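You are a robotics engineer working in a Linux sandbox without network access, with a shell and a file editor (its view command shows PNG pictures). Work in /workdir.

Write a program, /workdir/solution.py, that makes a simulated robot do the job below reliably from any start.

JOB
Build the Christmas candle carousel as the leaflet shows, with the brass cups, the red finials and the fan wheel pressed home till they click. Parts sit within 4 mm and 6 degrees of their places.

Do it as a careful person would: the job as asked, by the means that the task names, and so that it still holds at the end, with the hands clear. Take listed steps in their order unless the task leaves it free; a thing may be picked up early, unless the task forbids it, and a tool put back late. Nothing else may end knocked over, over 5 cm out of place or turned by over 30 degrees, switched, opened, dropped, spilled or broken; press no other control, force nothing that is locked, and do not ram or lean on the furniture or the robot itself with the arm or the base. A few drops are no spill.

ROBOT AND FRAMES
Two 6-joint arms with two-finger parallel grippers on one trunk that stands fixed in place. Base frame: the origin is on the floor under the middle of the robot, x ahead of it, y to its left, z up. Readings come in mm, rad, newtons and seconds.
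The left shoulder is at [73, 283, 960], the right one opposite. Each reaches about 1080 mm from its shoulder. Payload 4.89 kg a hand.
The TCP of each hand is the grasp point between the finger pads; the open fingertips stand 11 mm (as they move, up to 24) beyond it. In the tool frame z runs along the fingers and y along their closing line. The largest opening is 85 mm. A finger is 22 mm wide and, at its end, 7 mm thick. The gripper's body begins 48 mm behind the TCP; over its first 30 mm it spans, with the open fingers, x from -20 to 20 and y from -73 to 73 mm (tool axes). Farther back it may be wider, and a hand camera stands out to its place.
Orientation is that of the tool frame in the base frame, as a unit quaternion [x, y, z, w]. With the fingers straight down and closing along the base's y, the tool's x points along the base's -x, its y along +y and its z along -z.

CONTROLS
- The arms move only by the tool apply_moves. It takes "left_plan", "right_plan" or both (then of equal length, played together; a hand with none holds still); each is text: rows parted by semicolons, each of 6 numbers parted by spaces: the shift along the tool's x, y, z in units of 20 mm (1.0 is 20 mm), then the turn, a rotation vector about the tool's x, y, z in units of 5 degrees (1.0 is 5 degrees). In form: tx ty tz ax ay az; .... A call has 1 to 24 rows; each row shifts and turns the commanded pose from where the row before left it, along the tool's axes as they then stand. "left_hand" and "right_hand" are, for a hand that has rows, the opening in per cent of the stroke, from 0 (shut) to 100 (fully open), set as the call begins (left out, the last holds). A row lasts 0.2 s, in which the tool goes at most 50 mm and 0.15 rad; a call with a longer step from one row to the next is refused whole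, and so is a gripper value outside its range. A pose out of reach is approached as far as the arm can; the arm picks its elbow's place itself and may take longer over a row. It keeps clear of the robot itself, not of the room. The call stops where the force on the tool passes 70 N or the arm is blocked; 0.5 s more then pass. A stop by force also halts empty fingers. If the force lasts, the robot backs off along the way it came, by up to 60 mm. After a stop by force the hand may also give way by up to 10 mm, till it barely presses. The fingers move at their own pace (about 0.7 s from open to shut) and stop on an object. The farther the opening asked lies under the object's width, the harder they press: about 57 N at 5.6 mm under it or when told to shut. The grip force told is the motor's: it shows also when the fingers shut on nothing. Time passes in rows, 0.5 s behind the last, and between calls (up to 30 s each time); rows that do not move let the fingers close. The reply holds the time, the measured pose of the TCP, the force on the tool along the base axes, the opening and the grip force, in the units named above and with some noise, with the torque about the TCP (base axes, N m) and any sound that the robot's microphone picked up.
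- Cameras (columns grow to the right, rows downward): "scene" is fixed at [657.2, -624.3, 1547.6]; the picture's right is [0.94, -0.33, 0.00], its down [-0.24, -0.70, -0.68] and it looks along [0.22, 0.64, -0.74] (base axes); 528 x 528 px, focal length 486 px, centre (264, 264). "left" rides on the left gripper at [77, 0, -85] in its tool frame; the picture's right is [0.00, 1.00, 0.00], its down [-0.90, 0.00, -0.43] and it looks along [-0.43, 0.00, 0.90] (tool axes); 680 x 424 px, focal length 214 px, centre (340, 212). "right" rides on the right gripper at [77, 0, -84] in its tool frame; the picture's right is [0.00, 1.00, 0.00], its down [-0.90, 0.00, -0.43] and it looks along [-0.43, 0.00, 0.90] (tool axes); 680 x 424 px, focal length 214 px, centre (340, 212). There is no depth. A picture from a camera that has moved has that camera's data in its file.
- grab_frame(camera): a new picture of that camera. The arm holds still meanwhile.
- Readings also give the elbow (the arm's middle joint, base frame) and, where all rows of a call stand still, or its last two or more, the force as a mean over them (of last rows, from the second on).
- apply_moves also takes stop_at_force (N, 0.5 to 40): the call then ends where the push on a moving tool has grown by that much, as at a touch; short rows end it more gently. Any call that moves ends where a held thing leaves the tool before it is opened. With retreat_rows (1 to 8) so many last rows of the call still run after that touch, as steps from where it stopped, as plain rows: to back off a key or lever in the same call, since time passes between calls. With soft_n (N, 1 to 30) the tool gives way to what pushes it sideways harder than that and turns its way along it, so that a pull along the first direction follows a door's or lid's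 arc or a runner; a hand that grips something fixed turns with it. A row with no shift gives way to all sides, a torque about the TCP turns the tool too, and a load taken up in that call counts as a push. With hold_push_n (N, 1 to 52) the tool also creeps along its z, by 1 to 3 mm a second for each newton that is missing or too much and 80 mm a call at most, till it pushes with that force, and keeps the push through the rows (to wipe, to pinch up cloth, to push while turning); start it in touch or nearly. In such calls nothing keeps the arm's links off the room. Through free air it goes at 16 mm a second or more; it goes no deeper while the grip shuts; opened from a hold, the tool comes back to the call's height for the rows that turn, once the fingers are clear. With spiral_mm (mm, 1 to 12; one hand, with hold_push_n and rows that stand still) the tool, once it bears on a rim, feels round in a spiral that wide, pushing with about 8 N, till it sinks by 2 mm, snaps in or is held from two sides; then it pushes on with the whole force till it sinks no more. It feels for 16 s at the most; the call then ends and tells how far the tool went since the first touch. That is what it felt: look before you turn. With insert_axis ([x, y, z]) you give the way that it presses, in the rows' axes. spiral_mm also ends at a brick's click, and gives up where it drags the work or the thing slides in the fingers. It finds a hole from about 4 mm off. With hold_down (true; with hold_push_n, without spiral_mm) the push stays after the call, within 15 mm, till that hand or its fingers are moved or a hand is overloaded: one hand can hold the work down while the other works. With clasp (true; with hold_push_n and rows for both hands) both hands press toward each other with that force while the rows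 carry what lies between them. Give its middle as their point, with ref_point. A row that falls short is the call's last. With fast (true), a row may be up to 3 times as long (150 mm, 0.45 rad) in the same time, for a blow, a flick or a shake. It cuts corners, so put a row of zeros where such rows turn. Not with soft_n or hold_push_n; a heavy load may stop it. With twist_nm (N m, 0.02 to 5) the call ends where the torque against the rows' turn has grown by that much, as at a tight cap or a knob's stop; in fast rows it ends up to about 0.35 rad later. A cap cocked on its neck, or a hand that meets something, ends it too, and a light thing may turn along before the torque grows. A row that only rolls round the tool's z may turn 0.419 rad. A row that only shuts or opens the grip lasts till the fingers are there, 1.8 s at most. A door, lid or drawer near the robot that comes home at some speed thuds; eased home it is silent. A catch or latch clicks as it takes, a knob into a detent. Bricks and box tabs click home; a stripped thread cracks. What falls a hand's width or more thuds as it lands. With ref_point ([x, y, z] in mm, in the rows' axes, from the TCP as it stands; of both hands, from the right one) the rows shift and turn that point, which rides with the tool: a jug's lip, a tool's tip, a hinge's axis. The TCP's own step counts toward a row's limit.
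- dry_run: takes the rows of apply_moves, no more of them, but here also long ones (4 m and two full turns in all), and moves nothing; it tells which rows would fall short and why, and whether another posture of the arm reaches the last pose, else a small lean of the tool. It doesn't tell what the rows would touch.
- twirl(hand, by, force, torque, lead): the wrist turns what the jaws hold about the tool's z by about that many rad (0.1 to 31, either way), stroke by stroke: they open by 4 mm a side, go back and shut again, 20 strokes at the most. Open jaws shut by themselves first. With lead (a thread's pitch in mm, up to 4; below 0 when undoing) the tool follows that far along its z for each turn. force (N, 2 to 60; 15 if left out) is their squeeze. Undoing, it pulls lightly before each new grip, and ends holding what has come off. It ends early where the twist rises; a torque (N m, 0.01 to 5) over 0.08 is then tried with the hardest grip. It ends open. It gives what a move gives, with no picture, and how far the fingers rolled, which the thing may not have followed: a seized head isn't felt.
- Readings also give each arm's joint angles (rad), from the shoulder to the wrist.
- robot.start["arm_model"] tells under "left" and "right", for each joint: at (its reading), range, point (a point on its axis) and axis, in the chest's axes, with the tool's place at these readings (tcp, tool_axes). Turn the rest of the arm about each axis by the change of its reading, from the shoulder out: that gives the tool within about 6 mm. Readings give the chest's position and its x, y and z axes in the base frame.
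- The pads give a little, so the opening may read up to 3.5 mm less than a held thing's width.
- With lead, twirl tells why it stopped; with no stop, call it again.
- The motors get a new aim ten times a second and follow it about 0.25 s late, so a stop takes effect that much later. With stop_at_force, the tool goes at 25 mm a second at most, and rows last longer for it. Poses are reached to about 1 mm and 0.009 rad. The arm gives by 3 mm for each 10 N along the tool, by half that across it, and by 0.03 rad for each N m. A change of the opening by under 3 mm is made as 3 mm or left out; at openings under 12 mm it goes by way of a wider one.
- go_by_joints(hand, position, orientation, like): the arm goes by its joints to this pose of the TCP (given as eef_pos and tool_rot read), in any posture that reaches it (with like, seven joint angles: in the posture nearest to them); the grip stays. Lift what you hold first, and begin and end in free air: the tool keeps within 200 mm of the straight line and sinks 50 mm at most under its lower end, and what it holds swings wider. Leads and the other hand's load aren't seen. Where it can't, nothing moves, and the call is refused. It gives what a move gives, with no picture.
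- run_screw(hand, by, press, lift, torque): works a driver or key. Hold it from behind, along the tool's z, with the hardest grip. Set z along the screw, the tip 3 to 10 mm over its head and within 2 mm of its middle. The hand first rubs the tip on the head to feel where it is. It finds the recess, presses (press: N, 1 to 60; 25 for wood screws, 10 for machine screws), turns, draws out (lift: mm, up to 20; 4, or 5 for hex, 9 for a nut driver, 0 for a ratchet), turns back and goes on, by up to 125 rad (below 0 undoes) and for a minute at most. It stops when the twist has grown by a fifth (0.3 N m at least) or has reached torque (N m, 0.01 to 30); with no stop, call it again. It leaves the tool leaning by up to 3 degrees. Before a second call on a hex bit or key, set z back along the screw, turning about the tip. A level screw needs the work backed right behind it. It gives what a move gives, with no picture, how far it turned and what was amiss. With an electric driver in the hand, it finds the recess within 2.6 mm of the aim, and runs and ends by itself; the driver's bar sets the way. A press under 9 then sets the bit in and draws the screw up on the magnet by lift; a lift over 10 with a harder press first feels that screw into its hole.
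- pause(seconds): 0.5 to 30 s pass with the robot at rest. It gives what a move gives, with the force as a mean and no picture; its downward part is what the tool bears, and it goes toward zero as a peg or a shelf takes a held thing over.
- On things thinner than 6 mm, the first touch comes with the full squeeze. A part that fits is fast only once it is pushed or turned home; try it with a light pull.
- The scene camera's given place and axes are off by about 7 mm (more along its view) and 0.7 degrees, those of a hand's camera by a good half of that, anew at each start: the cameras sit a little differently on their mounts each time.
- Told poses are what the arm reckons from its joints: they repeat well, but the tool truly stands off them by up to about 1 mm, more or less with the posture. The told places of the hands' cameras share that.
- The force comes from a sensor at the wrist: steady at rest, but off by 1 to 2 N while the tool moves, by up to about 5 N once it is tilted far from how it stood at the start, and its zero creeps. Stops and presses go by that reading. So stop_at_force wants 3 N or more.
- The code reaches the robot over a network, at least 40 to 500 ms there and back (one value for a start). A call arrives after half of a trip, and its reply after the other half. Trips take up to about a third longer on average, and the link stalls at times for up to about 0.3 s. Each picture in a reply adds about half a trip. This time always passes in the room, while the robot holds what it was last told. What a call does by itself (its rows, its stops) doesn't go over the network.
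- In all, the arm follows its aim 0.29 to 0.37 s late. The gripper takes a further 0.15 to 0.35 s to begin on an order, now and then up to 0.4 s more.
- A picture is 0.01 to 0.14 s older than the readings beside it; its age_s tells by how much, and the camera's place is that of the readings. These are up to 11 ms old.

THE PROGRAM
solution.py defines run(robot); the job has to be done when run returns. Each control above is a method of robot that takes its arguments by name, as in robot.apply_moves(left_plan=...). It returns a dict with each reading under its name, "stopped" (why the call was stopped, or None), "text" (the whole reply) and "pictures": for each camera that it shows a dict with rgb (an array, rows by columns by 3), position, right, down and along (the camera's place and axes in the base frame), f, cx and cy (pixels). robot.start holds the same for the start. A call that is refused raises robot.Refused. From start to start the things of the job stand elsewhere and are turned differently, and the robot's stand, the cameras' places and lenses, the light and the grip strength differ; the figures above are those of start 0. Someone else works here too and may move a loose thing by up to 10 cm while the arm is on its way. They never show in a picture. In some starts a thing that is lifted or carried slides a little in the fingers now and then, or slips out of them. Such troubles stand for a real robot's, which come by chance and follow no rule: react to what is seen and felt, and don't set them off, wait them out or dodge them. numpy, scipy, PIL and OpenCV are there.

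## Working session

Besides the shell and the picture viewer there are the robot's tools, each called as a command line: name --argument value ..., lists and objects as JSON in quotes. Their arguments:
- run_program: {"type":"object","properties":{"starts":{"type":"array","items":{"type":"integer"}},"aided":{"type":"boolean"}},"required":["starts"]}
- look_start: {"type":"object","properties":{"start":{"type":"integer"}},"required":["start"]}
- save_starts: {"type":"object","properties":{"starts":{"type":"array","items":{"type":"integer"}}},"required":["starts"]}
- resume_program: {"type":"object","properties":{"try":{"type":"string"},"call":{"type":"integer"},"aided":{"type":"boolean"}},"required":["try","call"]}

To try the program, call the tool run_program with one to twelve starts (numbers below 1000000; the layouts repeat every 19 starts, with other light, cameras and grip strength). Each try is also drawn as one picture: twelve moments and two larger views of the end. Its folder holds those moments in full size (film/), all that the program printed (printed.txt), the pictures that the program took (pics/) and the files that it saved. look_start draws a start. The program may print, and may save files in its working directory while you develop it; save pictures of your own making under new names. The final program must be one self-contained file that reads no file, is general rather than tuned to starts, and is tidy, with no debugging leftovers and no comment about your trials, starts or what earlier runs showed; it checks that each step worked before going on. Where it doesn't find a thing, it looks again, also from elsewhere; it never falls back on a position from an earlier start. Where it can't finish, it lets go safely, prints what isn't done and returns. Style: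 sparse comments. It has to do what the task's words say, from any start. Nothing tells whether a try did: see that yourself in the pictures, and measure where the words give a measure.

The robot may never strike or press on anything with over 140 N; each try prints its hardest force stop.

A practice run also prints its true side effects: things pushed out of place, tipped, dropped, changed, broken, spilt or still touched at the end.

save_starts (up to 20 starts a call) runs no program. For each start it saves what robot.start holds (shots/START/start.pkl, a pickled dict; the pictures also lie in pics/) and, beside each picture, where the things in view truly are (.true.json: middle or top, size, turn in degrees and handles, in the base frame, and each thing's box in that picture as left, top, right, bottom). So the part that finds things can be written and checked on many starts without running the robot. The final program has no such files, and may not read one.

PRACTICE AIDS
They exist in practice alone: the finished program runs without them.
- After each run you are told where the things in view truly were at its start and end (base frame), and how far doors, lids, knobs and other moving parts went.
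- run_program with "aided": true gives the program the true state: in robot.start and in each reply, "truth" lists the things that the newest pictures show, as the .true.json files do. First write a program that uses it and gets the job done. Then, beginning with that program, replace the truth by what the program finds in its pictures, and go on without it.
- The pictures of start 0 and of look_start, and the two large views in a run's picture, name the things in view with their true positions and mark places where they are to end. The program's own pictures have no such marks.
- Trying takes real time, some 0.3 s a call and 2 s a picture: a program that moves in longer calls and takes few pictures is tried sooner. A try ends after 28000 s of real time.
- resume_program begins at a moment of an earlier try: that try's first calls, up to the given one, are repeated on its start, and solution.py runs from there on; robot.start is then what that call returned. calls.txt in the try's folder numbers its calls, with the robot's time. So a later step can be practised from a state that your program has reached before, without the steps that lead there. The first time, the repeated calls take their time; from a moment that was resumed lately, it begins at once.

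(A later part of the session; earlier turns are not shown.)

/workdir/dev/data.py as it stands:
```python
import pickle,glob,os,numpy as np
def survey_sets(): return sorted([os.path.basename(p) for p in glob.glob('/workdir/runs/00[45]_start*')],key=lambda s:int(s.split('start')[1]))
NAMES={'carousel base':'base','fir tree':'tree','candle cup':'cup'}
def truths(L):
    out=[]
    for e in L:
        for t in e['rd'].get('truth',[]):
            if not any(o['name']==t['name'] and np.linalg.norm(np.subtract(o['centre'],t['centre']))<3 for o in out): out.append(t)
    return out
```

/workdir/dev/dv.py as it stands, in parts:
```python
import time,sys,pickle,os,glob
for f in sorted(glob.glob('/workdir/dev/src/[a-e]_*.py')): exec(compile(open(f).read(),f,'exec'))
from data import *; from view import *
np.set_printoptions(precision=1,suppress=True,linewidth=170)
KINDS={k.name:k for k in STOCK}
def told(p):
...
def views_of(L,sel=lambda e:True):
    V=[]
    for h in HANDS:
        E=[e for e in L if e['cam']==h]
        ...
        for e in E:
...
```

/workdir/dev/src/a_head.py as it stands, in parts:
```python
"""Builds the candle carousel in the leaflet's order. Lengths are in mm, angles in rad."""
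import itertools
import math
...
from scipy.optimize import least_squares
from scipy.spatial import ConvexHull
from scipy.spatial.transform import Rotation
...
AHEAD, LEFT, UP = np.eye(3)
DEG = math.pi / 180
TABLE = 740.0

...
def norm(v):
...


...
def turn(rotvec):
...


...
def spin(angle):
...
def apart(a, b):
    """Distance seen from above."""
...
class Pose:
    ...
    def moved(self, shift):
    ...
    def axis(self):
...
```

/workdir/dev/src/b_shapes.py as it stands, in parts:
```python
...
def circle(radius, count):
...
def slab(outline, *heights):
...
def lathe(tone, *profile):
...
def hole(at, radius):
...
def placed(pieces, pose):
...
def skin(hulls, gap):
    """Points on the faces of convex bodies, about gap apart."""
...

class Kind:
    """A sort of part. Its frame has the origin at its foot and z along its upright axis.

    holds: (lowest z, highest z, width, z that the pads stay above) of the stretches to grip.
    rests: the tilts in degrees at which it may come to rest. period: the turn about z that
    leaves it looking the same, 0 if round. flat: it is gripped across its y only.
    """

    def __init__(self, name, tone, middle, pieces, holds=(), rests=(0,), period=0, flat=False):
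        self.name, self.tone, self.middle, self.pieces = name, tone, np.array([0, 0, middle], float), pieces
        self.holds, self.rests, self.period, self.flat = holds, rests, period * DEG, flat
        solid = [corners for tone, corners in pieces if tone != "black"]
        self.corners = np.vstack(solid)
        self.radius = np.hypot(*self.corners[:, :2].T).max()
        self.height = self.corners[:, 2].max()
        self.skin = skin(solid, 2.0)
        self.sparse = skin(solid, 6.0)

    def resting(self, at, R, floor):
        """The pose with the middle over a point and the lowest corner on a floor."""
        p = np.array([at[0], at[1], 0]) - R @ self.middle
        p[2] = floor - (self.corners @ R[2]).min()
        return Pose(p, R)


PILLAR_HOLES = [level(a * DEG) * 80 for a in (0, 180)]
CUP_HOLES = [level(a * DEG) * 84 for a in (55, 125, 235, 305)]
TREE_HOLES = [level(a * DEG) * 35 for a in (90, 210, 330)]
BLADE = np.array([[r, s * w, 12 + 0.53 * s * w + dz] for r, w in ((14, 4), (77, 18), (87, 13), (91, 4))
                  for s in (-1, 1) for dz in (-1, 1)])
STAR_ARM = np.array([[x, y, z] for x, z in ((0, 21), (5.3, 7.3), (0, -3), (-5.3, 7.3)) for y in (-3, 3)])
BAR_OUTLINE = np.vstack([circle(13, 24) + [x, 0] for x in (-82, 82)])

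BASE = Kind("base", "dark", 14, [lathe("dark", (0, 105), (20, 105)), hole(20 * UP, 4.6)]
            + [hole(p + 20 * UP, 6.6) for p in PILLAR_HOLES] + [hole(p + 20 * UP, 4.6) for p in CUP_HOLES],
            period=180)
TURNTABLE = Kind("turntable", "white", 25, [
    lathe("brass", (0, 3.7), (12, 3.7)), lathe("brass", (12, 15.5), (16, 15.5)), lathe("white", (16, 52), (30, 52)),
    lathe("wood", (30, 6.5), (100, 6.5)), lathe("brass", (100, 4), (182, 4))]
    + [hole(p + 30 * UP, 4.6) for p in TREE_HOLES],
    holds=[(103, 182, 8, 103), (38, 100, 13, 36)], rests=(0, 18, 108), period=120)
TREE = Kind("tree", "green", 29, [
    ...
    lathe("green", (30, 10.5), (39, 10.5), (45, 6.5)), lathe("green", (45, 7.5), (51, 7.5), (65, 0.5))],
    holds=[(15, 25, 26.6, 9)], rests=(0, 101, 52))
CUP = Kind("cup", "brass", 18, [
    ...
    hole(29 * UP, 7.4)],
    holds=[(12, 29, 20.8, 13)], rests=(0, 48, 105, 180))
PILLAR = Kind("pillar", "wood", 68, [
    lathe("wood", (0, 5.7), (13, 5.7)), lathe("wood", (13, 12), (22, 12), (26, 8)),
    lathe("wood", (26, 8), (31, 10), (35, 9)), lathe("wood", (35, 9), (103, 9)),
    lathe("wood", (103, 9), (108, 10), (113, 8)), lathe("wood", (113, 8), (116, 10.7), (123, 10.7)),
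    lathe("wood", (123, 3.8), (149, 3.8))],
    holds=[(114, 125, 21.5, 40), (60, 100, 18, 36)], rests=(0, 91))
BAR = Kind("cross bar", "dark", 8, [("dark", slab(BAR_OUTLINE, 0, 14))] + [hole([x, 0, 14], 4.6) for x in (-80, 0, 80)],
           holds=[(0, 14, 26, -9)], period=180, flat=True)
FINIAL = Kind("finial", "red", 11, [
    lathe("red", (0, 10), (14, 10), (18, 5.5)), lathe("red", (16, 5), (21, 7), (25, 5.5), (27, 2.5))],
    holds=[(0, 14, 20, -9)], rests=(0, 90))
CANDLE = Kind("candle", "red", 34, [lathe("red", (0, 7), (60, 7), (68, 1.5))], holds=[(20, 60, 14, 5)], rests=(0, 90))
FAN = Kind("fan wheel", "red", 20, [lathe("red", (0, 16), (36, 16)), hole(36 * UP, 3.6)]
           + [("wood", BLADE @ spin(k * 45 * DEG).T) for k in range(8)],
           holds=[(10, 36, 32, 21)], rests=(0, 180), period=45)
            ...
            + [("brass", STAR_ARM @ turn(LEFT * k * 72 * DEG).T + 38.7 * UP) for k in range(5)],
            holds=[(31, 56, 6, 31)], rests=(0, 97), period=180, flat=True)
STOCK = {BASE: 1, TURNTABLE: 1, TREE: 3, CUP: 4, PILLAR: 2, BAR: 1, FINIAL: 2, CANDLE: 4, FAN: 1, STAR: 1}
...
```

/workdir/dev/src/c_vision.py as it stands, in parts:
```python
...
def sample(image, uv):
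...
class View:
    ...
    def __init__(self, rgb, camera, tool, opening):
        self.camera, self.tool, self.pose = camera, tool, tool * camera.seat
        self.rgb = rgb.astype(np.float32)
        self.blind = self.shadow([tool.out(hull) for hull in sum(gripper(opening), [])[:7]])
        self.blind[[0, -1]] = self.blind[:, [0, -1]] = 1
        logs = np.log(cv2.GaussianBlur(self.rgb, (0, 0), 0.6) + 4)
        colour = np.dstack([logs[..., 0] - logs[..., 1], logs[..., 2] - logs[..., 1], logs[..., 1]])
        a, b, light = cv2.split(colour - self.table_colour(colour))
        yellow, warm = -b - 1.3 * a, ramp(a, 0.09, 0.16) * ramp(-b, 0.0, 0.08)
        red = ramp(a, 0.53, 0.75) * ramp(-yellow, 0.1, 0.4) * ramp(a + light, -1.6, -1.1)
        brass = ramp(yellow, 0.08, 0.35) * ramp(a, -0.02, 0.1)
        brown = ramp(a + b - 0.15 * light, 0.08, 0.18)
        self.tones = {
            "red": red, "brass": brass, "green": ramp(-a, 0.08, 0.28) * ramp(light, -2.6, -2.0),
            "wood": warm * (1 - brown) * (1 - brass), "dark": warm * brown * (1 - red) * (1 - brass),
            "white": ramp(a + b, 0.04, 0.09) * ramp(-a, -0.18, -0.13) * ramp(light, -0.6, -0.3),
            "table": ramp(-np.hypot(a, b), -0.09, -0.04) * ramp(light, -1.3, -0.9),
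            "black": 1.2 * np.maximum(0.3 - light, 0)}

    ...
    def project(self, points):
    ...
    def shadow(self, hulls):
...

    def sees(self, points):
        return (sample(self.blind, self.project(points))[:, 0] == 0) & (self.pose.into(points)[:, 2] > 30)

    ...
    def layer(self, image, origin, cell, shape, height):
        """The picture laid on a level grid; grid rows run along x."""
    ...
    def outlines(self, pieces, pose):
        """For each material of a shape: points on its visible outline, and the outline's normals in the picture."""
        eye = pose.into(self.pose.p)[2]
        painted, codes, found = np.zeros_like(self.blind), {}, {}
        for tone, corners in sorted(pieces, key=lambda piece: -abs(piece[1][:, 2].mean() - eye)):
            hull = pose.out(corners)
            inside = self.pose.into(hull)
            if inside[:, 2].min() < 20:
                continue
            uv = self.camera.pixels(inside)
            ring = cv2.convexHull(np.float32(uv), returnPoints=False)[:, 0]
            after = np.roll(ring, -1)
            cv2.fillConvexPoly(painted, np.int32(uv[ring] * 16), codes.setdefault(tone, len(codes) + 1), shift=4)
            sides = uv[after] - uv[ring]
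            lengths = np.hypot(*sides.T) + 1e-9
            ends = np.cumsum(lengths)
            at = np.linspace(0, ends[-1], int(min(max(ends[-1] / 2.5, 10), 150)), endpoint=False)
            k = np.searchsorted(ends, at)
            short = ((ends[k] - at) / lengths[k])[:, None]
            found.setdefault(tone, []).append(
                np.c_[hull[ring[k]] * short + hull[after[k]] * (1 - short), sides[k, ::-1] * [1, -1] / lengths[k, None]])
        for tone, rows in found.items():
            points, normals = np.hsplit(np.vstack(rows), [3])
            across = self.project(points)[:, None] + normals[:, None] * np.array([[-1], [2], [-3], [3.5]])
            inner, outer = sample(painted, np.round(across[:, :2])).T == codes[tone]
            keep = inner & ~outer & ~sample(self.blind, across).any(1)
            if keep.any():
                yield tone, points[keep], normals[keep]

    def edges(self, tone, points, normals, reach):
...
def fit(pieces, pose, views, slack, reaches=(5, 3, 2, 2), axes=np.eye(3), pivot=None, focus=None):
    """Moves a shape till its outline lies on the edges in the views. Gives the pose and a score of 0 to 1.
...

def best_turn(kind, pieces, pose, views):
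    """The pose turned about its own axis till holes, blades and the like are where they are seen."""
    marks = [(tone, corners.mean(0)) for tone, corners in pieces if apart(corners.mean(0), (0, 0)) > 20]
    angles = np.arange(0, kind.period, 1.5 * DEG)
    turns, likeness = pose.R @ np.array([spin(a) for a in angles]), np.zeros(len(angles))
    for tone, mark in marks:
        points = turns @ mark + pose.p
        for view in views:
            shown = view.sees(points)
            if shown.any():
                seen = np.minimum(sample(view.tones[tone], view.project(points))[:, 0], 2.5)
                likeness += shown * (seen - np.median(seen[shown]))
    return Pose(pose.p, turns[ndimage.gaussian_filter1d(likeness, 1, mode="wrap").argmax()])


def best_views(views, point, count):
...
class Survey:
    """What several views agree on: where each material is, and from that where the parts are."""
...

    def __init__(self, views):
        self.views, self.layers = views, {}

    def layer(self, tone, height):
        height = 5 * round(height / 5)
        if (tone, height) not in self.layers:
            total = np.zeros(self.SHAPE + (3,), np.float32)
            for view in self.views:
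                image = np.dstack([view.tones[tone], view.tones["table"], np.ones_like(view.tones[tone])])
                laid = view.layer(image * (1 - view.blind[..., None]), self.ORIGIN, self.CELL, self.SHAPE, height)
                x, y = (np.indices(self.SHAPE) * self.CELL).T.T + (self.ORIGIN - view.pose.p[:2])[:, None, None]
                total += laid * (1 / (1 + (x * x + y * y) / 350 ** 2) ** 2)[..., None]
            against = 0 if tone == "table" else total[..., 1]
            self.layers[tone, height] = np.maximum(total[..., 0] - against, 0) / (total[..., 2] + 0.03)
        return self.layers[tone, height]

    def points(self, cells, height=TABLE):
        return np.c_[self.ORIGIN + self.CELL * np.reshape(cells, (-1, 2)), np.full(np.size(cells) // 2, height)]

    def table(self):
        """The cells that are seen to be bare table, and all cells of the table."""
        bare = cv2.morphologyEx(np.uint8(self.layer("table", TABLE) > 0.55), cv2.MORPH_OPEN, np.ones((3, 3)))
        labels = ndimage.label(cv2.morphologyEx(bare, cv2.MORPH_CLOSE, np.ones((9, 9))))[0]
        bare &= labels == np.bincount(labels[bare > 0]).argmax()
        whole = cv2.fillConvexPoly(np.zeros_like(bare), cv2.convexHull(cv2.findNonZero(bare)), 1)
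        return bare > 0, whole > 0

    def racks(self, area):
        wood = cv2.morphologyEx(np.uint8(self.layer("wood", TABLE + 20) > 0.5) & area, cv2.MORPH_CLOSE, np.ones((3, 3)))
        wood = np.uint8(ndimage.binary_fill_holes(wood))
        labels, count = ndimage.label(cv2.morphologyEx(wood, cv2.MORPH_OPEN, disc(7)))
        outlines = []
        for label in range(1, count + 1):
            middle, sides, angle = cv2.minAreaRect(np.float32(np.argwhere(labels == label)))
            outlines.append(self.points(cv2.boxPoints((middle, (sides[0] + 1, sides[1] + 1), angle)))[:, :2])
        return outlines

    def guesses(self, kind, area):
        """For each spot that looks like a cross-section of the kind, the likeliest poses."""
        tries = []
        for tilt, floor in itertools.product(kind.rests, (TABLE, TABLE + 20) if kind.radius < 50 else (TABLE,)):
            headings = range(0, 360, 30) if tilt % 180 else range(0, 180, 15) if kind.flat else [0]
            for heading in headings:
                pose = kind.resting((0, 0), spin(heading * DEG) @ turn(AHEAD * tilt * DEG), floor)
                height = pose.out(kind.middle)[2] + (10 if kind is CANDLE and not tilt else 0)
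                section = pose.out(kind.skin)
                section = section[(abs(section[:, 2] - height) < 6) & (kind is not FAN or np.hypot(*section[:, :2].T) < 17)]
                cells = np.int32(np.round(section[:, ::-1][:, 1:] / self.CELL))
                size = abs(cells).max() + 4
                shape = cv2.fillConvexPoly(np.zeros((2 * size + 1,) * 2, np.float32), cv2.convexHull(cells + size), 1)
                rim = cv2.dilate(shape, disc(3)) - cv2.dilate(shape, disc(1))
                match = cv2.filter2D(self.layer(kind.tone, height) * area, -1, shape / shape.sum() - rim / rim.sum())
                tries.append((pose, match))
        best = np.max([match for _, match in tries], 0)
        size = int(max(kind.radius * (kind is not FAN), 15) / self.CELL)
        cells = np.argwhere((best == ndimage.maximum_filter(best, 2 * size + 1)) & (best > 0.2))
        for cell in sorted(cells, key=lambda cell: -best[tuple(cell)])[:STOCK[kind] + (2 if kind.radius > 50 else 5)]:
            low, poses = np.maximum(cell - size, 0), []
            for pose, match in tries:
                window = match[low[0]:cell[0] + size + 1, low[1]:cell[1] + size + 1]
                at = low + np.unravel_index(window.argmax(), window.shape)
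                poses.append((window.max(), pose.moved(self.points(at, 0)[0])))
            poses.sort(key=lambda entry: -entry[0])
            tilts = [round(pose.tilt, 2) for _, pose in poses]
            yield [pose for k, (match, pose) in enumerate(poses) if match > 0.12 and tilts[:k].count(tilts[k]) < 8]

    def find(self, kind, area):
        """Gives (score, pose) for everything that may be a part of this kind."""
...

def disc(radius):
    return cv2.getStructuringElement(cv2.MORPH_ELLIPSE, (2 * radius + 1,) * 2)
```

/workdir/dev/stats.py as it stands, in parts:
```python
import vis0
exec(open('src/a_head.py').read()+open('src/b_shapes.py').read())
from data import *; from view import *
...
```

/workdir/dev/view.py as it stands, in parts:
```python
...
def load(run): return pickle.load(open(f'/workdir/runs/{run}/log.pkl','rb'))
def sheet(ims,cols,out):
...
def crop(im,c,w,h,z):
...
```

View /workdir/pics/a.png

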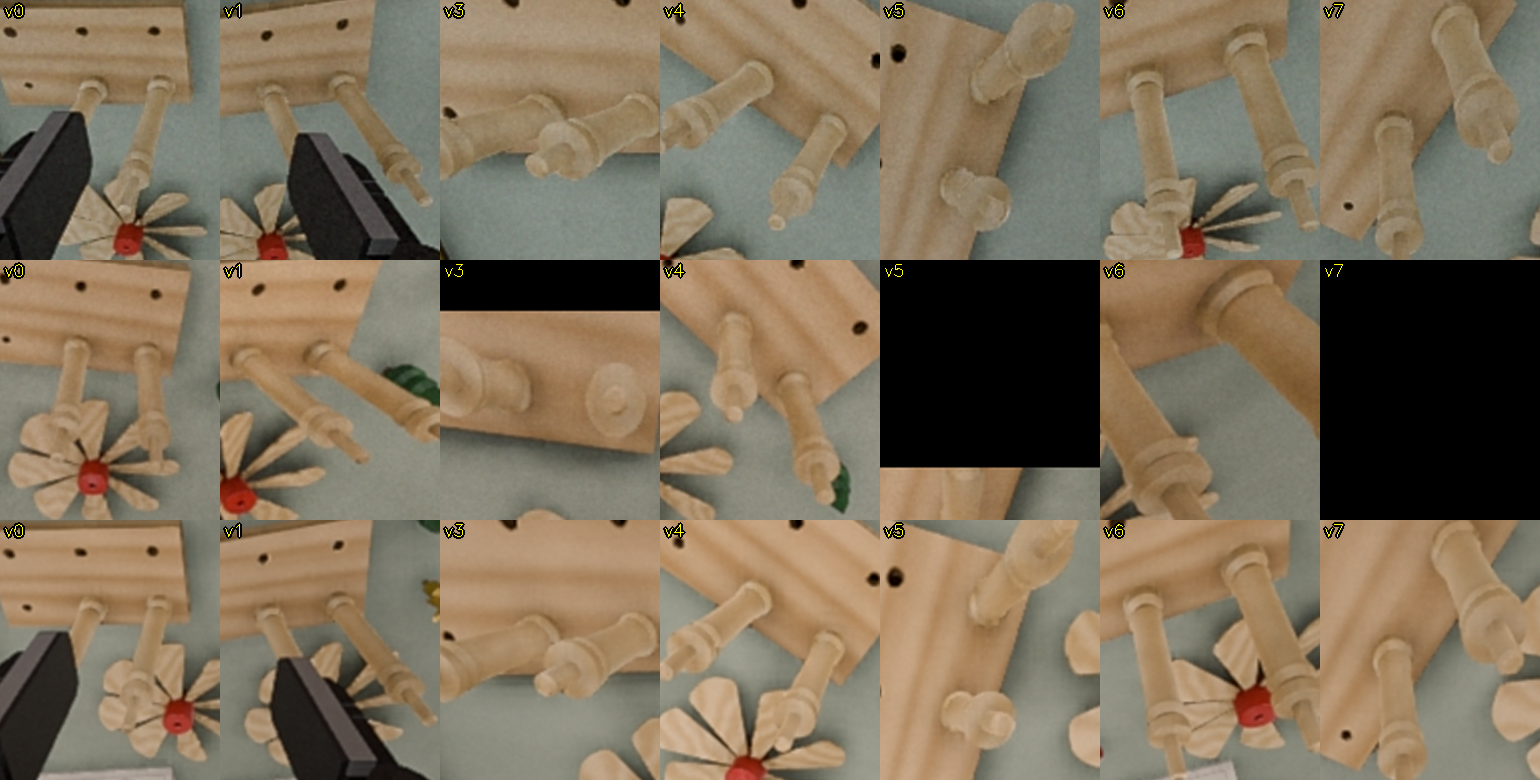

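```bash
cd /workdir/dev; python3 - <<'E'
import re
s=open('src/b_shapes.py').read()
a=s.index('class Kind:'); b=s.index('PILLAR_HOLES =')
s=s[:a]+'''class Kind:
    """A sort of part. Its frame has the origin at its foot and z along its upright axis.

    holds: the stretches to grip, as (lowest z, highest z, width, z that the pads stay above), and for one that
    isn't round the closing line's angle to y. rests: the tilts in degrees at which it may come to rest.
    period: the turn about z that leaves it looking the same, 0 if round. peg: how far it sinks into a hole.
    shaky: how unwelcome it is to stand it on the table.
    """

    def __init__(self, name, tone, middle, pieces, holds=(), rests=(0,), period=0, peg=0, shaky=0):
        self.name, self.tone, self.middle, self.pieces = name, tone, np.array([0, 0, middle], float), pieces
        self.holds, self.rests, self.period, self.peg, self.shaky = holds, rests, period * DEG, peg, shaky
        self.flat = any(len(hold) > 4 for hold in holds)
        solid = [corners for tone, corners in pieces if tone != "black"]
        self.corners = np.vstack(solid)
        self.radius = np.hypot(*self.corners[:, :2].T).max()
        self.height = self.corners[:, 2].max()
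        self.skin = skin(solid, 2.0)
        self.sparse = skin(solid, 6.0)

    def resting(self, at, tilt, heading, floor=TABLE):
        """The pose with the middle over a point and the lowest corner on a floor."""
        R = spin(heading) @ turn(AHEAD * tilt * DEG)
        p = np.array([at[0], at[1], 0]) - R @ self.middle
        p[2] = floor - (self.corners @ R[2]).min()
        return Pose(p, R)

    def stances(self, at):
        """The ways it may rest over a point: (pose, what speaks for it beforehand)."""
        for tilt in self.rests:
            usual = 0.05 if tilt == self.rests[0] else -0.1 if tilt == 180 or self.height > 100 and tilt > 45 else 0
            floors = [(TABLE, 0)] + [(RACK, -0.05)] * (self is not BASE)
            floors += [(RACK - self.peg, 0.1 * (self.tone in ("wood", "red")))] * (self.peg > 0 and not tilt)
            headings = range(0, 360, 30) if tilt % 180 else range(0, 180, 15) if self.flat else [0]
            for (floor, bonus), heading in itertools.product(floors, headings):
                yield self.resting(at, tilt, heading * DEG, floor), usual + bonus


'''+s[b:]
s=s.replace('''holds=[(103, 182, 8, 103), (38, 100, 13, 36)], rests=(0, 18, 108), period=120)''','''holds=[(103, 182, 8, 103), (38, 100, 13, 36)], rests=(0, 18, 108), period=120, peg=12, shaky=6)''')
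s=s.replace('''holds=[(15, 25, 26.6, 9)], rests=(0, 101, 52))''','''holds=[(15, 25, 26.6, 9)], rests=(0, 101, 52), peg=8, shaky=2.5)''')
s=s.replace('''rests=(0, 48, 105, 180))''','''rests=(0, 48, 105, 180), peg=10, shaky=1)''')
s=s.replace('''(60, 100, 18, 36)], rests=(0, 91))''','''(40, 100, 18, 36)], rests=(0, 91), peg=13, shaky=6)''')
s=s.replace('''holds=[(0, 14, 26, -9)], period=180, flat=True)''','''holds=[(0, 14, 26, 2, 0)], period=180)''')
s=s.replace('''holds=[(0, 14, 20, -9)], rests=(0, 90))''','''holds=[(0, 14, 20, -1)], rests=(90, 0))''')
s=s.replace('''CANDLE = Kind("candle", "red", 34, [lathe("red", (0, 7), (60, 7), (68, 1.5))], holds=[(20, 60, 14, 5)], rests=(0, 90))''','''CANDLE = Kind("candle", "red", 34, [lathe("red", (0, 7), (60, 7), (68, 1.5))],
              holds=[(20, 60, 14, 18)], rests=(0, 90), peg=16, shaky=2)''')
s=s.replace('''holds=[(31, 56, 6, 31)], rests=(0, 97), period=180, flat=True)''','''holds=[(31, 56, 6, 31, 0), (10, 22, 15, -5, 90)], rests=(0, 97), period=180, peg=10, shaky=6)''')
open('src/b_shapes.py','w').write(s)
s=open('src/a_head.py').read()
s=s.replace('TABLE = 740.0','TABLE, RACK = 740.0, 760.0').replace('from scipy.spatial import ConvexHull','from scipy.spatial import ConvexHull, cKDTree')
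open('src/a_head.py','w').write(s)

s=open('src/c_vision.py').read()
a=s.index('    def racks(self'); b=s.index('def disc(')
s=s[:a]+'''    def racks(self, area):
        wood = cv2.morphologyEx(np.uint8(self.layer("wood", RACK) > 0.5) & area, cv2.MORPH_CLOSE, np.ones((3, 3)))
        wood = np.uint8(ndimage.binary_fill_holes(wood))
        labels, count = ndimage.label(cv2.morphologyEx(wood, cv2.MORPH_OPEN, disc(7)))
        racks = np.zeros_like(wood)
        for label in range(1, count + 1):
            corners = cv2.boxPoints(cv2.minAreaRect(cv2.findNonZero(np.uint8(labels == label))))
            cv2.fillConvexPoly(racks, np.int32(corners * 16), 1, shift=4)
        return racks > 0

    def guesses(self, kind, area):
        """For each spot that looks like a cross-section of the kind, the likeliest stances."""
        tries = []
        for pose, odds in kind.stances((0, 0)):
            height = pose.out(kind.middle)[2] + {CANDLE: 15, PILLAR: 40}.get(kind, 0) * (pose.tilt < 0.1)
            section = pose.out(kind.skin)
            section = section[(abs(section[:, 2] - height) < 6) & (kind is not FAN or np.hypot(*section[:, :2].T) < 17)]
            cells = np.int32(np.round(section[:, ::-1][:, 1:] / self.CELL))
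            size = abs(cells).max() + 4
            shape = cv2.fillConvexPoly(np.zeros((2 * size + 1,) * 2, np.float32), cv2.convexHull(cells + size), 1)
            rim = cv2.dilate(shape, disc(3)) - cv2.dilate(shape, disc(1))
            match = cv2.filter2D(self.layer(kind.tone, height), -1, shape / shape.sum() - rim / rim.sum())
            tries.append((pose, odds, (match + odds) * area))
        best = np.max([match for _, _, match in tries], 0)
        size = int(max(kind.radius * (kind is not FAN), 15) / self.CELL)
        cells = np.argwhere((best == ndimage.maximum_filter(best, 2 * size + 1)) & (best > 0.2))
        for cell in sorted(cells, key=lambda cell: -best[tuple(cell)])[:STOCK[kind] + (2 if kind.radius > 50 else 7)]:
            low, stances = np.maximum(cell - size, 0), []
            for pose, odds, match in tries:
                window = match[low[0]:cell[0] + size + 1, low[1]:cell[1] + size + 1]
                at = low + np.unravel_index(window.argmax(), window.shape)
                stances.append((window.max(), pose.moved(self.points(at, 0)[0]), odds))
            stances.sort(key=lambda entry: -entry[0])
            tilts = [round(pose.tilt, 2) for _, pose, _ in stances]
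            yield [entry[1:] for k, entry in enumerate(stances) if entry[0] > 0.12 and tilts[:k].count(tilts[k]) < 8]

    def find(self, kind, area):
        """Gives (score, pose) for everything that may be a part of this kind."""
        return [likeliest(kind, stances, best_views(self.views, stances[0][0].out(kind.middle), 7))
                for stances in self.guesses(kind, area)]


def resting_slack(pose, shift, twist):
    lean = 0.3 if math.sin(pose.tilt) < 0.05 else 1.5
    return shift, shift, 1, lean, lean, twist


def likeliest(kind, stances, views):
    """The stance that fits the views best, as (score, pose)."""
    def turned(pose):
        return best_turn(kind, pose, views) if kind.period and not kind.flat else pose

    def fitted(stances, views, reaches):
        fits = [(*fit(kind.pieces, turned(pose), views, resting_slack(pose, 8, 15), reaches), odds)
                for pose, odds in stances]
        return sorted(fits, key=lambda entry: -entry[1] - entry[2])

    rough = fitted(stances, views[:5], (9, 5))
    pose, score, odds = fitted([(pose, odds) for pose, _, odds in rough[:4]], views, (6, 4, 2, 2))[0]
    leaning, better = fit(kind.pieces, pose, views, (8, 8, 8, 12, 12, 12), (6, 4, 3, 2, 2))
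    return (better - 0.12, leaning) if better - 0.12 > score + max(odds, 0) else (score + odds, pose)


'''+s[b:]
s=s.replace('def best_turn(kind, pieces, pose, views):','def best_turn(kind, pose, views):').replace('for tone, corners in pieces if apart(corners.mean(0), (0, 0)) > 20]','for tone, corners in kind.pieces if apart(corners.mean(0), (0, 0)) > 20]')
open('src/c_vision.py','w').write(s)
E
cat > t7.py <<'E'
from dv import *
out={}
for run in survey_sets()[int(sys.argv[1])::2]:
    L=load(run); V=views_of(L,lambda e:e['tag'] in('v0','v1','v2','v3','v6','v8')); T=truths(L); t0=time.time()
    S=Survey(V); bare,area=S.table(); wide=cv2.dilate(np.uint8(area),disc(4))>0
    C=[(s,k,p) for k in STOCK for s,p in S.find(k,wide)]; acc=[]; rej=[]
    for s,k,p in sorted(C,key=lambda c:-c[0]):
        P=p.out(k.sparse)
        if s<.3 or any((t.query(P,distance_upper_bound=5)[0]<5).mean()>.35 for _,_,_,t in acc): continue
        if sum(a[1] is k for a in acc)>=STOCK[k]: rej.append('%s %.2f %s t%.0f'%(k.name[:4],s,np.round(p.p),p.tilt/DEG)); continue
        acc.append((s,k,p,cKDTree(p.out(k.skin))))
    msg=[]
    for k in STOCK:
        A=[a for a in acc if a[1] is k]
        if len(A)<STOCK[k]: msg.append('MISSING '+k.name)
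        for s,_,p,_ in A:
            c=p.out([0,0,k.height/2]); O=[o for o in T if NAMES.get(o['name'],o['name'])==k.name]; o=[o for o in O if apart(o['centre'],c)<15]
            bad=(len(O)==STOCK[k] and not o) or (o and (norm(c-o[0]['centre'])>3.5 or abs(p.tilt/DEG-o[0]['tilt'])>6)) or s<.5 or (not o and p.tilt>.12)
            if bad: msg.append('%s %.2f %s t%.0f %s'%(k.name[:4],s,np.round(c),p.tilt/DEG,(np.round(c-o[0]['centre']),o[0]['tilt']) if o else ''))
    out[run]=dict(parts=[(k.name,p.p,p.R) for s,k,p,_ in acc],bare=bare,area=area,racks=S.racks(area))
    print(int(run[-2:])%19,'%.0fs'%(time.time()-t0),' ; '.join(msg),'| rej',rej,flush=True)
pickle.dump(out,open('worlds%s.pkl'%sys.argv[1],'wb'))
E
export OMP_NUM_THREADS=1 OPENBLAS_NUM_THREADS=1; python3 t7.py 0 > o0.txt 2>&1 & python3 t7.py 1 > o1.txt 2>&1; wait; sort -n o0.txt o1.txt
```

```text
0 14s  | rej ['cros 0.50 [873. 799. 744.] t22', 'cros 0.38 [ 867. -612.  738.] t0', 'cand 0.35 [1100.  343.  744.] t0', 'fini 0.35 [ 883. -163.  753.] t90', 'cand 0.33 [720. 206. 743.] t0']
1 14s cup 0.65 [ 720. -254.  753.] t45  | rej ['cros 0.35 [ 828. -662.  739.] t0', 'pill 0.32 [ 629. -591.  747.] t0', 'cros 0.31 [839. 764. 736.] t0']
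2 14s pill 0.45 [749. 315. 820.] t4 (array([ 6.,  0., -1.]), 0) ; cand 0.71 [ 760. -219.  775.] t1 (array([ 1.,  0., -3.]), 0) ; cand 0.69 [ 760. -281.  774.] t0 (array([ 1., -0., -4.]), 0) | rej ['cros 0.40 [ 742. -662.  737.] t0', 'cand 0.36 [938. 387. 745.] t0', 'cros 0.32 [585. 255. 733.] t0', 'cand 0.31 [646. -51. 743.] t0', 'pill 0.31 [ 606. -570.  748.] t0', 'cand 0.31 [646. -51. 743.] t0']
3 14s  | rej ['cros 0.37 [ 839. -663.  737.] t0', 'cand 0.37 [948. 364. 745.] t0', 'cand 0.33 [973. 220. 744.] t0']
4 14s  | rej ['cros 0.41 [ 744. -662.  738.] t0', 'cros 0.33 [586. 264. 730.] t1', 'cand 0.32 [914. 341. 745.] t0']
5 14s  | rej ['cros 0.40 [ 842. -562.  737.] t0', 'cros 0.35 [788. 841. 741.] t0']
6 13s cup 0.61 [ 715. -132.  754.] t104  | rej ['pill 0.40 [ 637. -626.  747.] t0', 'cros 0.40 [ 782. -706.  742.] t0', 'cand 0.37 [831. 479. 744.] t0', 'cand 0.36 [832. 480. 743.] t0', 'cros 0.35 [780. 712. 739.] t0']
7 14s pill 0.36 [754. 394. 814.] t2 (array([11.,  6., -7.]), 0) | rej ['cros 0.40 [ 776. -562.  739.] t0', 'cand 0.37 [748.   3. 743.] t0', 'cand 0.37 [748.   3. 743.] t0', 'cand 0.36 [748.   2. 745.] t0', 'cand 0.35 [889. 396. 745.] t0', 'cand 0.34 [614. 382. 742.] t0']
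8 14s  | rej ['cand 0.40 [ 637. -187.  743.] t0', 'cand 0.40 [ 637. -187.  743.] t0', 'cros 0.39 [ 745. -711.  738.] t0', 'cros 0.38 [742. 712. 739.] t0']
9 14s pill 0.45 [749. 314. 820.] t5 (array([ 6., -1., -1.]), 0) | rej ['cros 0.57 [744. 740. 761.] t0', 'cros 0.43 [ 741. -661.  738.] t0', 'cand 0.39 [ 870. -397.  746.] t0', 'cand 0.38 [ 870. -397.  746.] t0', 'cand 0.37 [915. 304. 744.] t0']
10 14s  | rej ['cros 0.37 [ 873. -712.  738.] t0', 'cand 0.37 [1086.  295.  745.] t0', 'cros 0.35 [868. 714. 736.] t0']
11 15s  | rej ['cros 0.50 [836. 803. 742.] t18', 'cros 0.38 [ 839. -613.  737.] t0', 'pill 0.32 [ 625. -564.  748.] t0']
12 14s  | rej ['cros 0.48 [836. 804. 744.] t20', 'cros 0.39 [ 827. -612.  734.] t21', 'pill 0.34 [ 625. -559.  747.] t0']
13 14s  | rej ['cand 0.36 [966. 299. 745.] t0', 'cros 0.36 [ 828. -662.  738.] t0']
14 13s cup 0.41 [ 691. -404.  754.] t104  ; pill 0.46 [756. 300. 821.] t5 (array([ 6.,  0., -0.]), 0) | rej ['cand 0.36 [977. 297. 745.] t0', 'cros 0.36 [ 746. -708.  740.] t0', 'cros 0.36 [744. 712. 738.] t0', 'pill 0.32 [ 612. -620.  747.] t0']
15 14s  | rej ['cros 0.55 [838. 802. 743.] t16', 'cand 0.37 [1035.  324.  745.] t0', 'cros 0.37 [ 825. -612.  738.] t0', 'pill 0.36 [ 625. -561.  747.] t0', 'cand 0.35 [872. -97. 743.] t0', 'cand 0.34 [869. -98. 744.] t0', 'pill 0.30 [ 740. -145.  744.] t2', 'pill 0.30 [ 689. -229.  743.] t1']
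16 14s  | rej ['cros 0.41 [ 828. -563.  738.] t0', 'cand 0.41 [846. 610. 743.] t0', 'cand 0.40 [846. 610. 744.] t0', 'cand 0.40 [846. 610. 744.] t0', 'cand 0.40 [846. 610. 744.] t0', 'cand 0.40 [846. 610. 744.] t0', 'cand 0.39 [846. 610. 744.] t0', 'cros 0.35 [786. 838. 740.] t0']
17 14s  | rej ['pill 0.47 [ 627. -621.  746.] t0', 'cros 0.38 [ 779. -714.  738.] t0', 'cand 0.37 [707. 120. 744.] t0', 'cros 0.35 [828. 711. 738.] t0']
18 14s pill 0.52 [766. 274. 820.] t5 (array([ 5., -2., -1.]), 0) | rej ['cros 0.39 [ 837. -713.  737.] t0', 'cros 0.37 [837. 713. 735.] t0', 'cand 0.34 [957. 227. 746.] t0', 'cand 0.34 [691. -11. 743.] t0', 'cand 0.34 [691. -11. 743.] t0', 'cand 0.34 [691. -12. 744.] t0', 'cand 0.33 [690. -13. 744.] t0']
```

```bash
cd /workdir/dev; cat > t9.py <<'E'
from dv import *
W={**pickle.load(open('worlds0.pkl','rb')),**pickle.load(open('worlds1.pkl','rb'))}
ims=[]
for run,name,c,w,z in (('004_start21','pillar',(749,315,820),110,2),('004_start26','pillar',(754,394,820),110,2),('004_start25','cup',(715,-132,754),44,5),('005_start33','cup',(691,-404,754),44,5)):
    L=load(run); V=views_of(L,lambda e:e['tag'] in('v0','v1','v2','v3','v6','v8')); k=KINDS[name]
    p=min([Pose(p,R) for n,p,R in W[run]['parts'] if n==name],key=lambda p:apart(p.out(k.middle),c))
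    B=best_views(V,np.array(c,float),7)
    for v in B+[B[-1]]*(7-len(B)):
        u=v.project(np.array([c],float))[0]; im=crop(np.uint8(v.rgb),u,w,w,z)
        for tone,P,n in v.outlines(k.pieces,p):
            for q in v.project(P): cv2.circle(im,tuple(np.int32((q-u+w/2)*z)),0,(255,0,255),-1)
        ims.append(lab(im,v.e['cam'][0]+v.e['tag']))
sheet(ims,7,'a.png')
E
python3 t9.py
```

```text
(no output)
```

View /workdir/pics/a.png

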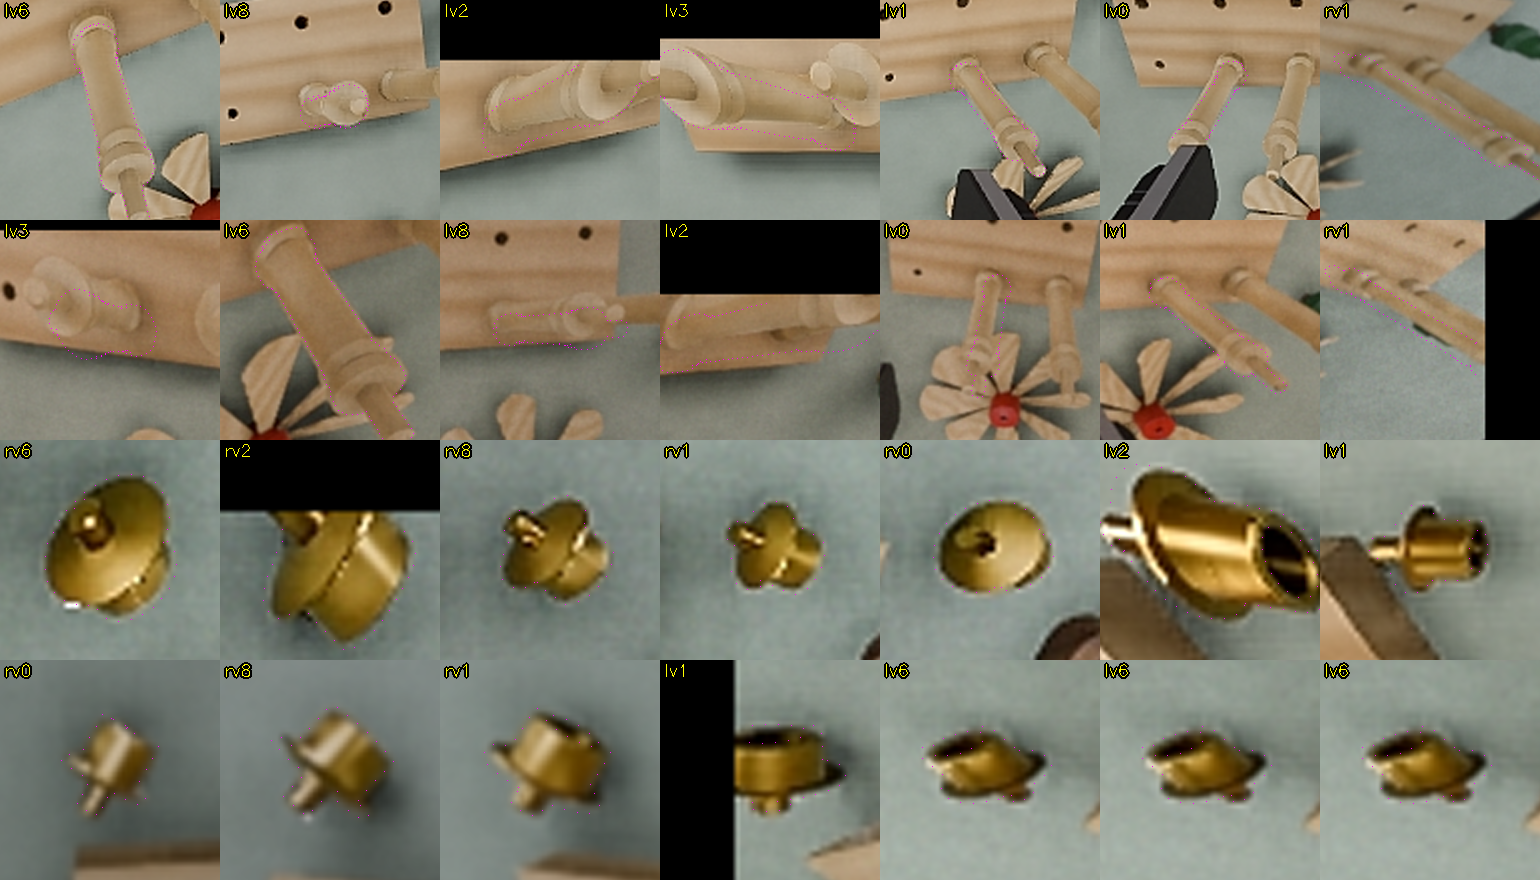

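```bash
cd /workdir/dev; python3 - <<'E'
s=open('src/c_vision.py').read()
s=s.replace('''        self.blind[[0, -1]] = self.blind[:, [0, -1]] = 1
''','''        self.blind[[0, -1]] = self.blind[:, [0, -1]] = 1
        self.racks = np.zeros_like(self.blind)
''')
s=s.replace('''    def sees(self, points):''','''    def mind(self, racks):
        """Wood has no outline in front of a rack."""
        self.racks = cv2.dilate(self.shadow(racks), disc(2))

    def with_blind(self, blind):
        view = copy.copy(self)
        view.blind = blind.copy()
        view.blind[[0, -1]] = view.blind[:, [0, -1]] = 1
        return view

    def sees(self, points):''')
s=s.replace('''            keep = inner & ~outer & ~sample(self.blind, across).any(1)
''','''            keep = inner & ~outer & ~sample(self.blind, across).any(1)
            if tone == "wood":
                keep &= ~sample(self.racks, across).any(1)
''')
a=s.index('    def __init__(self, views):'); b=s.index('    def layer(self, tone, height):')
s=s[:a]+'''    def __init__(self, views):
        self.views, self.layers = views, {}
        self.bare = cv2.morphologyEx(np.uint8(self.layer("table", TABLE) > 0.55), cv2.MORPH_OPEN, np.ones((3, 3)))
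        labels = ndimage.label(cv2.morphologyEx(self.bare, cv2.MORPH_CLOSE, np.ones((9, 9))))[0]
        self.bare &= labels == np.bincount(labels[self.bare > 0]).argmax()
        self.table = cv2.fillConvexPoly(np.zeros_like(self.bare), cv2.convexHull(cv2.findNonZero(self.bare)), 1)
        covered = cv2.morphologyEx(self.table & ~self.bare, cv2.MORPH_OPEN, disc(12))
        labels = ndimage.label(covered * (self.layer("wood", RACK) + self.layer("dark", RACK) < 0.7))[0]
        labels = labels * cv2.morphologyEx(np.uint8(labels > 0), cv2.MORPH_OPEN, disc(3))
        self.leaflet = np.zeros_like(covered)
        if labels[-5:].any():
            behind = np.uint8(labels == np.bincount(labels[-5:][labels[-5:] > 0]).argmax())
            cv2.fillConvexPoly(self.leaflet, cv2.convexHull(cv2.findNonZero(behind)), 1)
        self.area = cv2.dilate(self.table & ~self.leaflet, disc(4))
        self.racks = list(self.find_racks())
        for view in views:
            view.mind(self.racks)

'''+s[b:]
a=s.index('    def table(self):'); b=s.index('    def guesses(')
s=s[:a]+'''    def at(self, mask, points):
        cells = np.int32(np.round((points[:, :2] - self.ORIGIN) / self.CELL))
        return mask[tuple(np.clip(cells, 0, np.array(self.SHAPE) - 1).T)]

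    def find_racks(self):
        wood = self.layer("wood", RACK) * self.area
        labels, count = ndimage.label(cv2.morphologyEx(np.uint8(ndimage.binary_fill_holes(wood > 0.6)), cv2.MORPH_OPEN, disc(7)))
        for label in range(1, count + 1):
            middle, sides, angle = cv2.minAreaRect(np.float32(np.argwhere(labels == label)))
            corners = self.points(cv2.boxPoints((middle, (sides[0] + 1, sides[1] + 1), angle)))[:, :2]
            if np.mean(wood[labels == label]) > 0.85:
                yield slab(corners, TABLE, RACK)

'''+s[b:]
s=s.replace('def guesses(self, kind, area):','def guesses(self, kind):').replace('(match + odds) * area','(match + odds) * self.area')
a=s.index('    def find(self, kind, area):'); b=s.index('def resting_slack')
s=s[:a]+'''    def find(self, kind):
        """Gives (score, pose) for everything that may be a part of this kind."""
        for stances in self.guesses(kind):
            views = best_views(self.views, stances[0][0].out(kind.middle), 7)
            score, pose = likeliest(kind, stances, views)
            core = pose.out(0.6 * kind.sparse + 0.4 * kind.middle)
            if self.at(self.area, core).mean() > 0.9 and not self.at(self.bare, core).mean() > 0.9:
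                yield score, pose


'''+s[b:]
open('src/c_vision.py','w').write(s)
s=open('src/a_head.py').read()
s=s.replace('import itertools','import copy\nimport functools\nimport itertools')
open('src/a_head.py','w').write(s)
s=open('t7.py').read()
s=s.replace("S=Survey(V); bare,area=S.table(); wide=cv2.dilate(np.uint8(area),disc(4))>0","S=Survey(V)").replace("S.find(k,wide)","S.find(k)").replace("bare=bare,area=area,racks=S.racks(area))","bare=S.bare,table=S.table,leaflet=S.leaflet,racks=S.racks)").replace("if sum(a[1] is k for a in acc)>=STOCK[k]: rej.append('%s %.2f %s t%.0f'%(k.name[:4],s,np.round(p.p),p.tilt/DEG)); continue","if sum(a[1] is k for a in acc)>=STOCK[k]: rej.append('%s %.2f'%(k.name[:4],s)); continue")
open('t7.py','w').write(s)
E
cat > t8.py <<'E'
from dv import *
W={**pickle.load(open('worlds0.pkl','rb')),**pickle.load(open('worlds1.pkl','rb'))}
ims=[]
for run in sorted(W,key=lambda r:int(r[-2:])%19):
    w=W[run]; im=np.zeros(w['bare'].shape+(3,),np.uint8); im[w['table']>0]=(60,60,60); im[w['bare']>0]=(140,170,150); im[w['leaflet']>0]=(90,90,200)
    c=lambda P:np.int32((P[:,:2]-Survey.ORIGIN)/3)[:,::-1]
    for r in w['racks']: cv2.polylines(im,[c(r[:4])],True,(255,255,0),2)
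    for n,p,R in w['parts']:
        for t,P in placed(KINDS[n].pieces,Pose(p,R)): cv2.polylines(im,[cv2.convexHull(c(P))],True,(255,0,0))
    ims.append(lab(cv2.resize(im[::-1,::-1],None,fx=.7,fy=.7,interpolation=cv2.INTER_AREA),int(run[-2:])%19))
sheet(ims,4,'a.png')
E
export OMP_NUM_THREADS=1 OPENBLAS_NUM_THREADS=1; python3 t7.py 0 > o0.txt 2>&1 & python3 t7.py 1 > o1.txt 2>&1; wait; sort -n o0.txt o1.txt; python3 t8.py
```

```text
0 14s  | rej ['cros 0.50', 'cand 0.35', 'pill 0.35', 'fini 0.35', 'cand 0.33']
1 14s cup 0.65 [ 720. -254.  753.] t45  | rej []
2 14s cand 0.71 [ 760. -219.  775.] t1 (array([ 1.,  0., -3.]), 0) ; cand 0.69 [ 760. -281.  774.] t0 (array([ 1., -0., -4.]), 0) | rej ['cand 0.36', 'cand 0.31', 'cand 0.31']
3 14s  | rej ['cand 0.37', 'cand 0.33']
4 14s  | rej ['cand 0.32']
5 14s  | rej ['pill 0.35', 'cros 0.35']
6 14s cup 0.61 [ 715. -132.  754.] t104  | rej ['cand 0.37', 'cand 0.36']
7 14s pill 0.40 [751. 393. 814.] t1 (array([ 8.,  5., -7.]), 0) | rej ['cand 0.37', 'cand 0.37', 'cand 0.36', 'cand 0.35', 'cand 0.34']
8 13s  | rej ['cand 0.40', 'cand 0.40']
9 14s  | rej ['cros 0.57', 'cand 0.39', 'cand 0.38', 'cand 0.37']
10 14s  | rej []
11 15s  | rej []
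12 15s  | rej []
13 15s  | rej ['cand 0.36']
14 14s cup 0.41 [ 691. -404.  754.] t104  | rej ['cand 0.36']
15 14s  | rej ['cand 0.37', 'cand 0.35', 'cand 0.34', 'pill 0.31']
16 14s  | rej ['cand 0.41', 'cand 0.40', 'cand 0.40', 'cand 0.40', 'cand 0.40', 'cand 0.39', 'cros 0.35']
17 14s  | rej ['cand 0.37']
18 14s  | rej ['cand 0.34', 'cand 0.34', 'cand 0.34', 'cand 0.34', 'cand 0.33']
```

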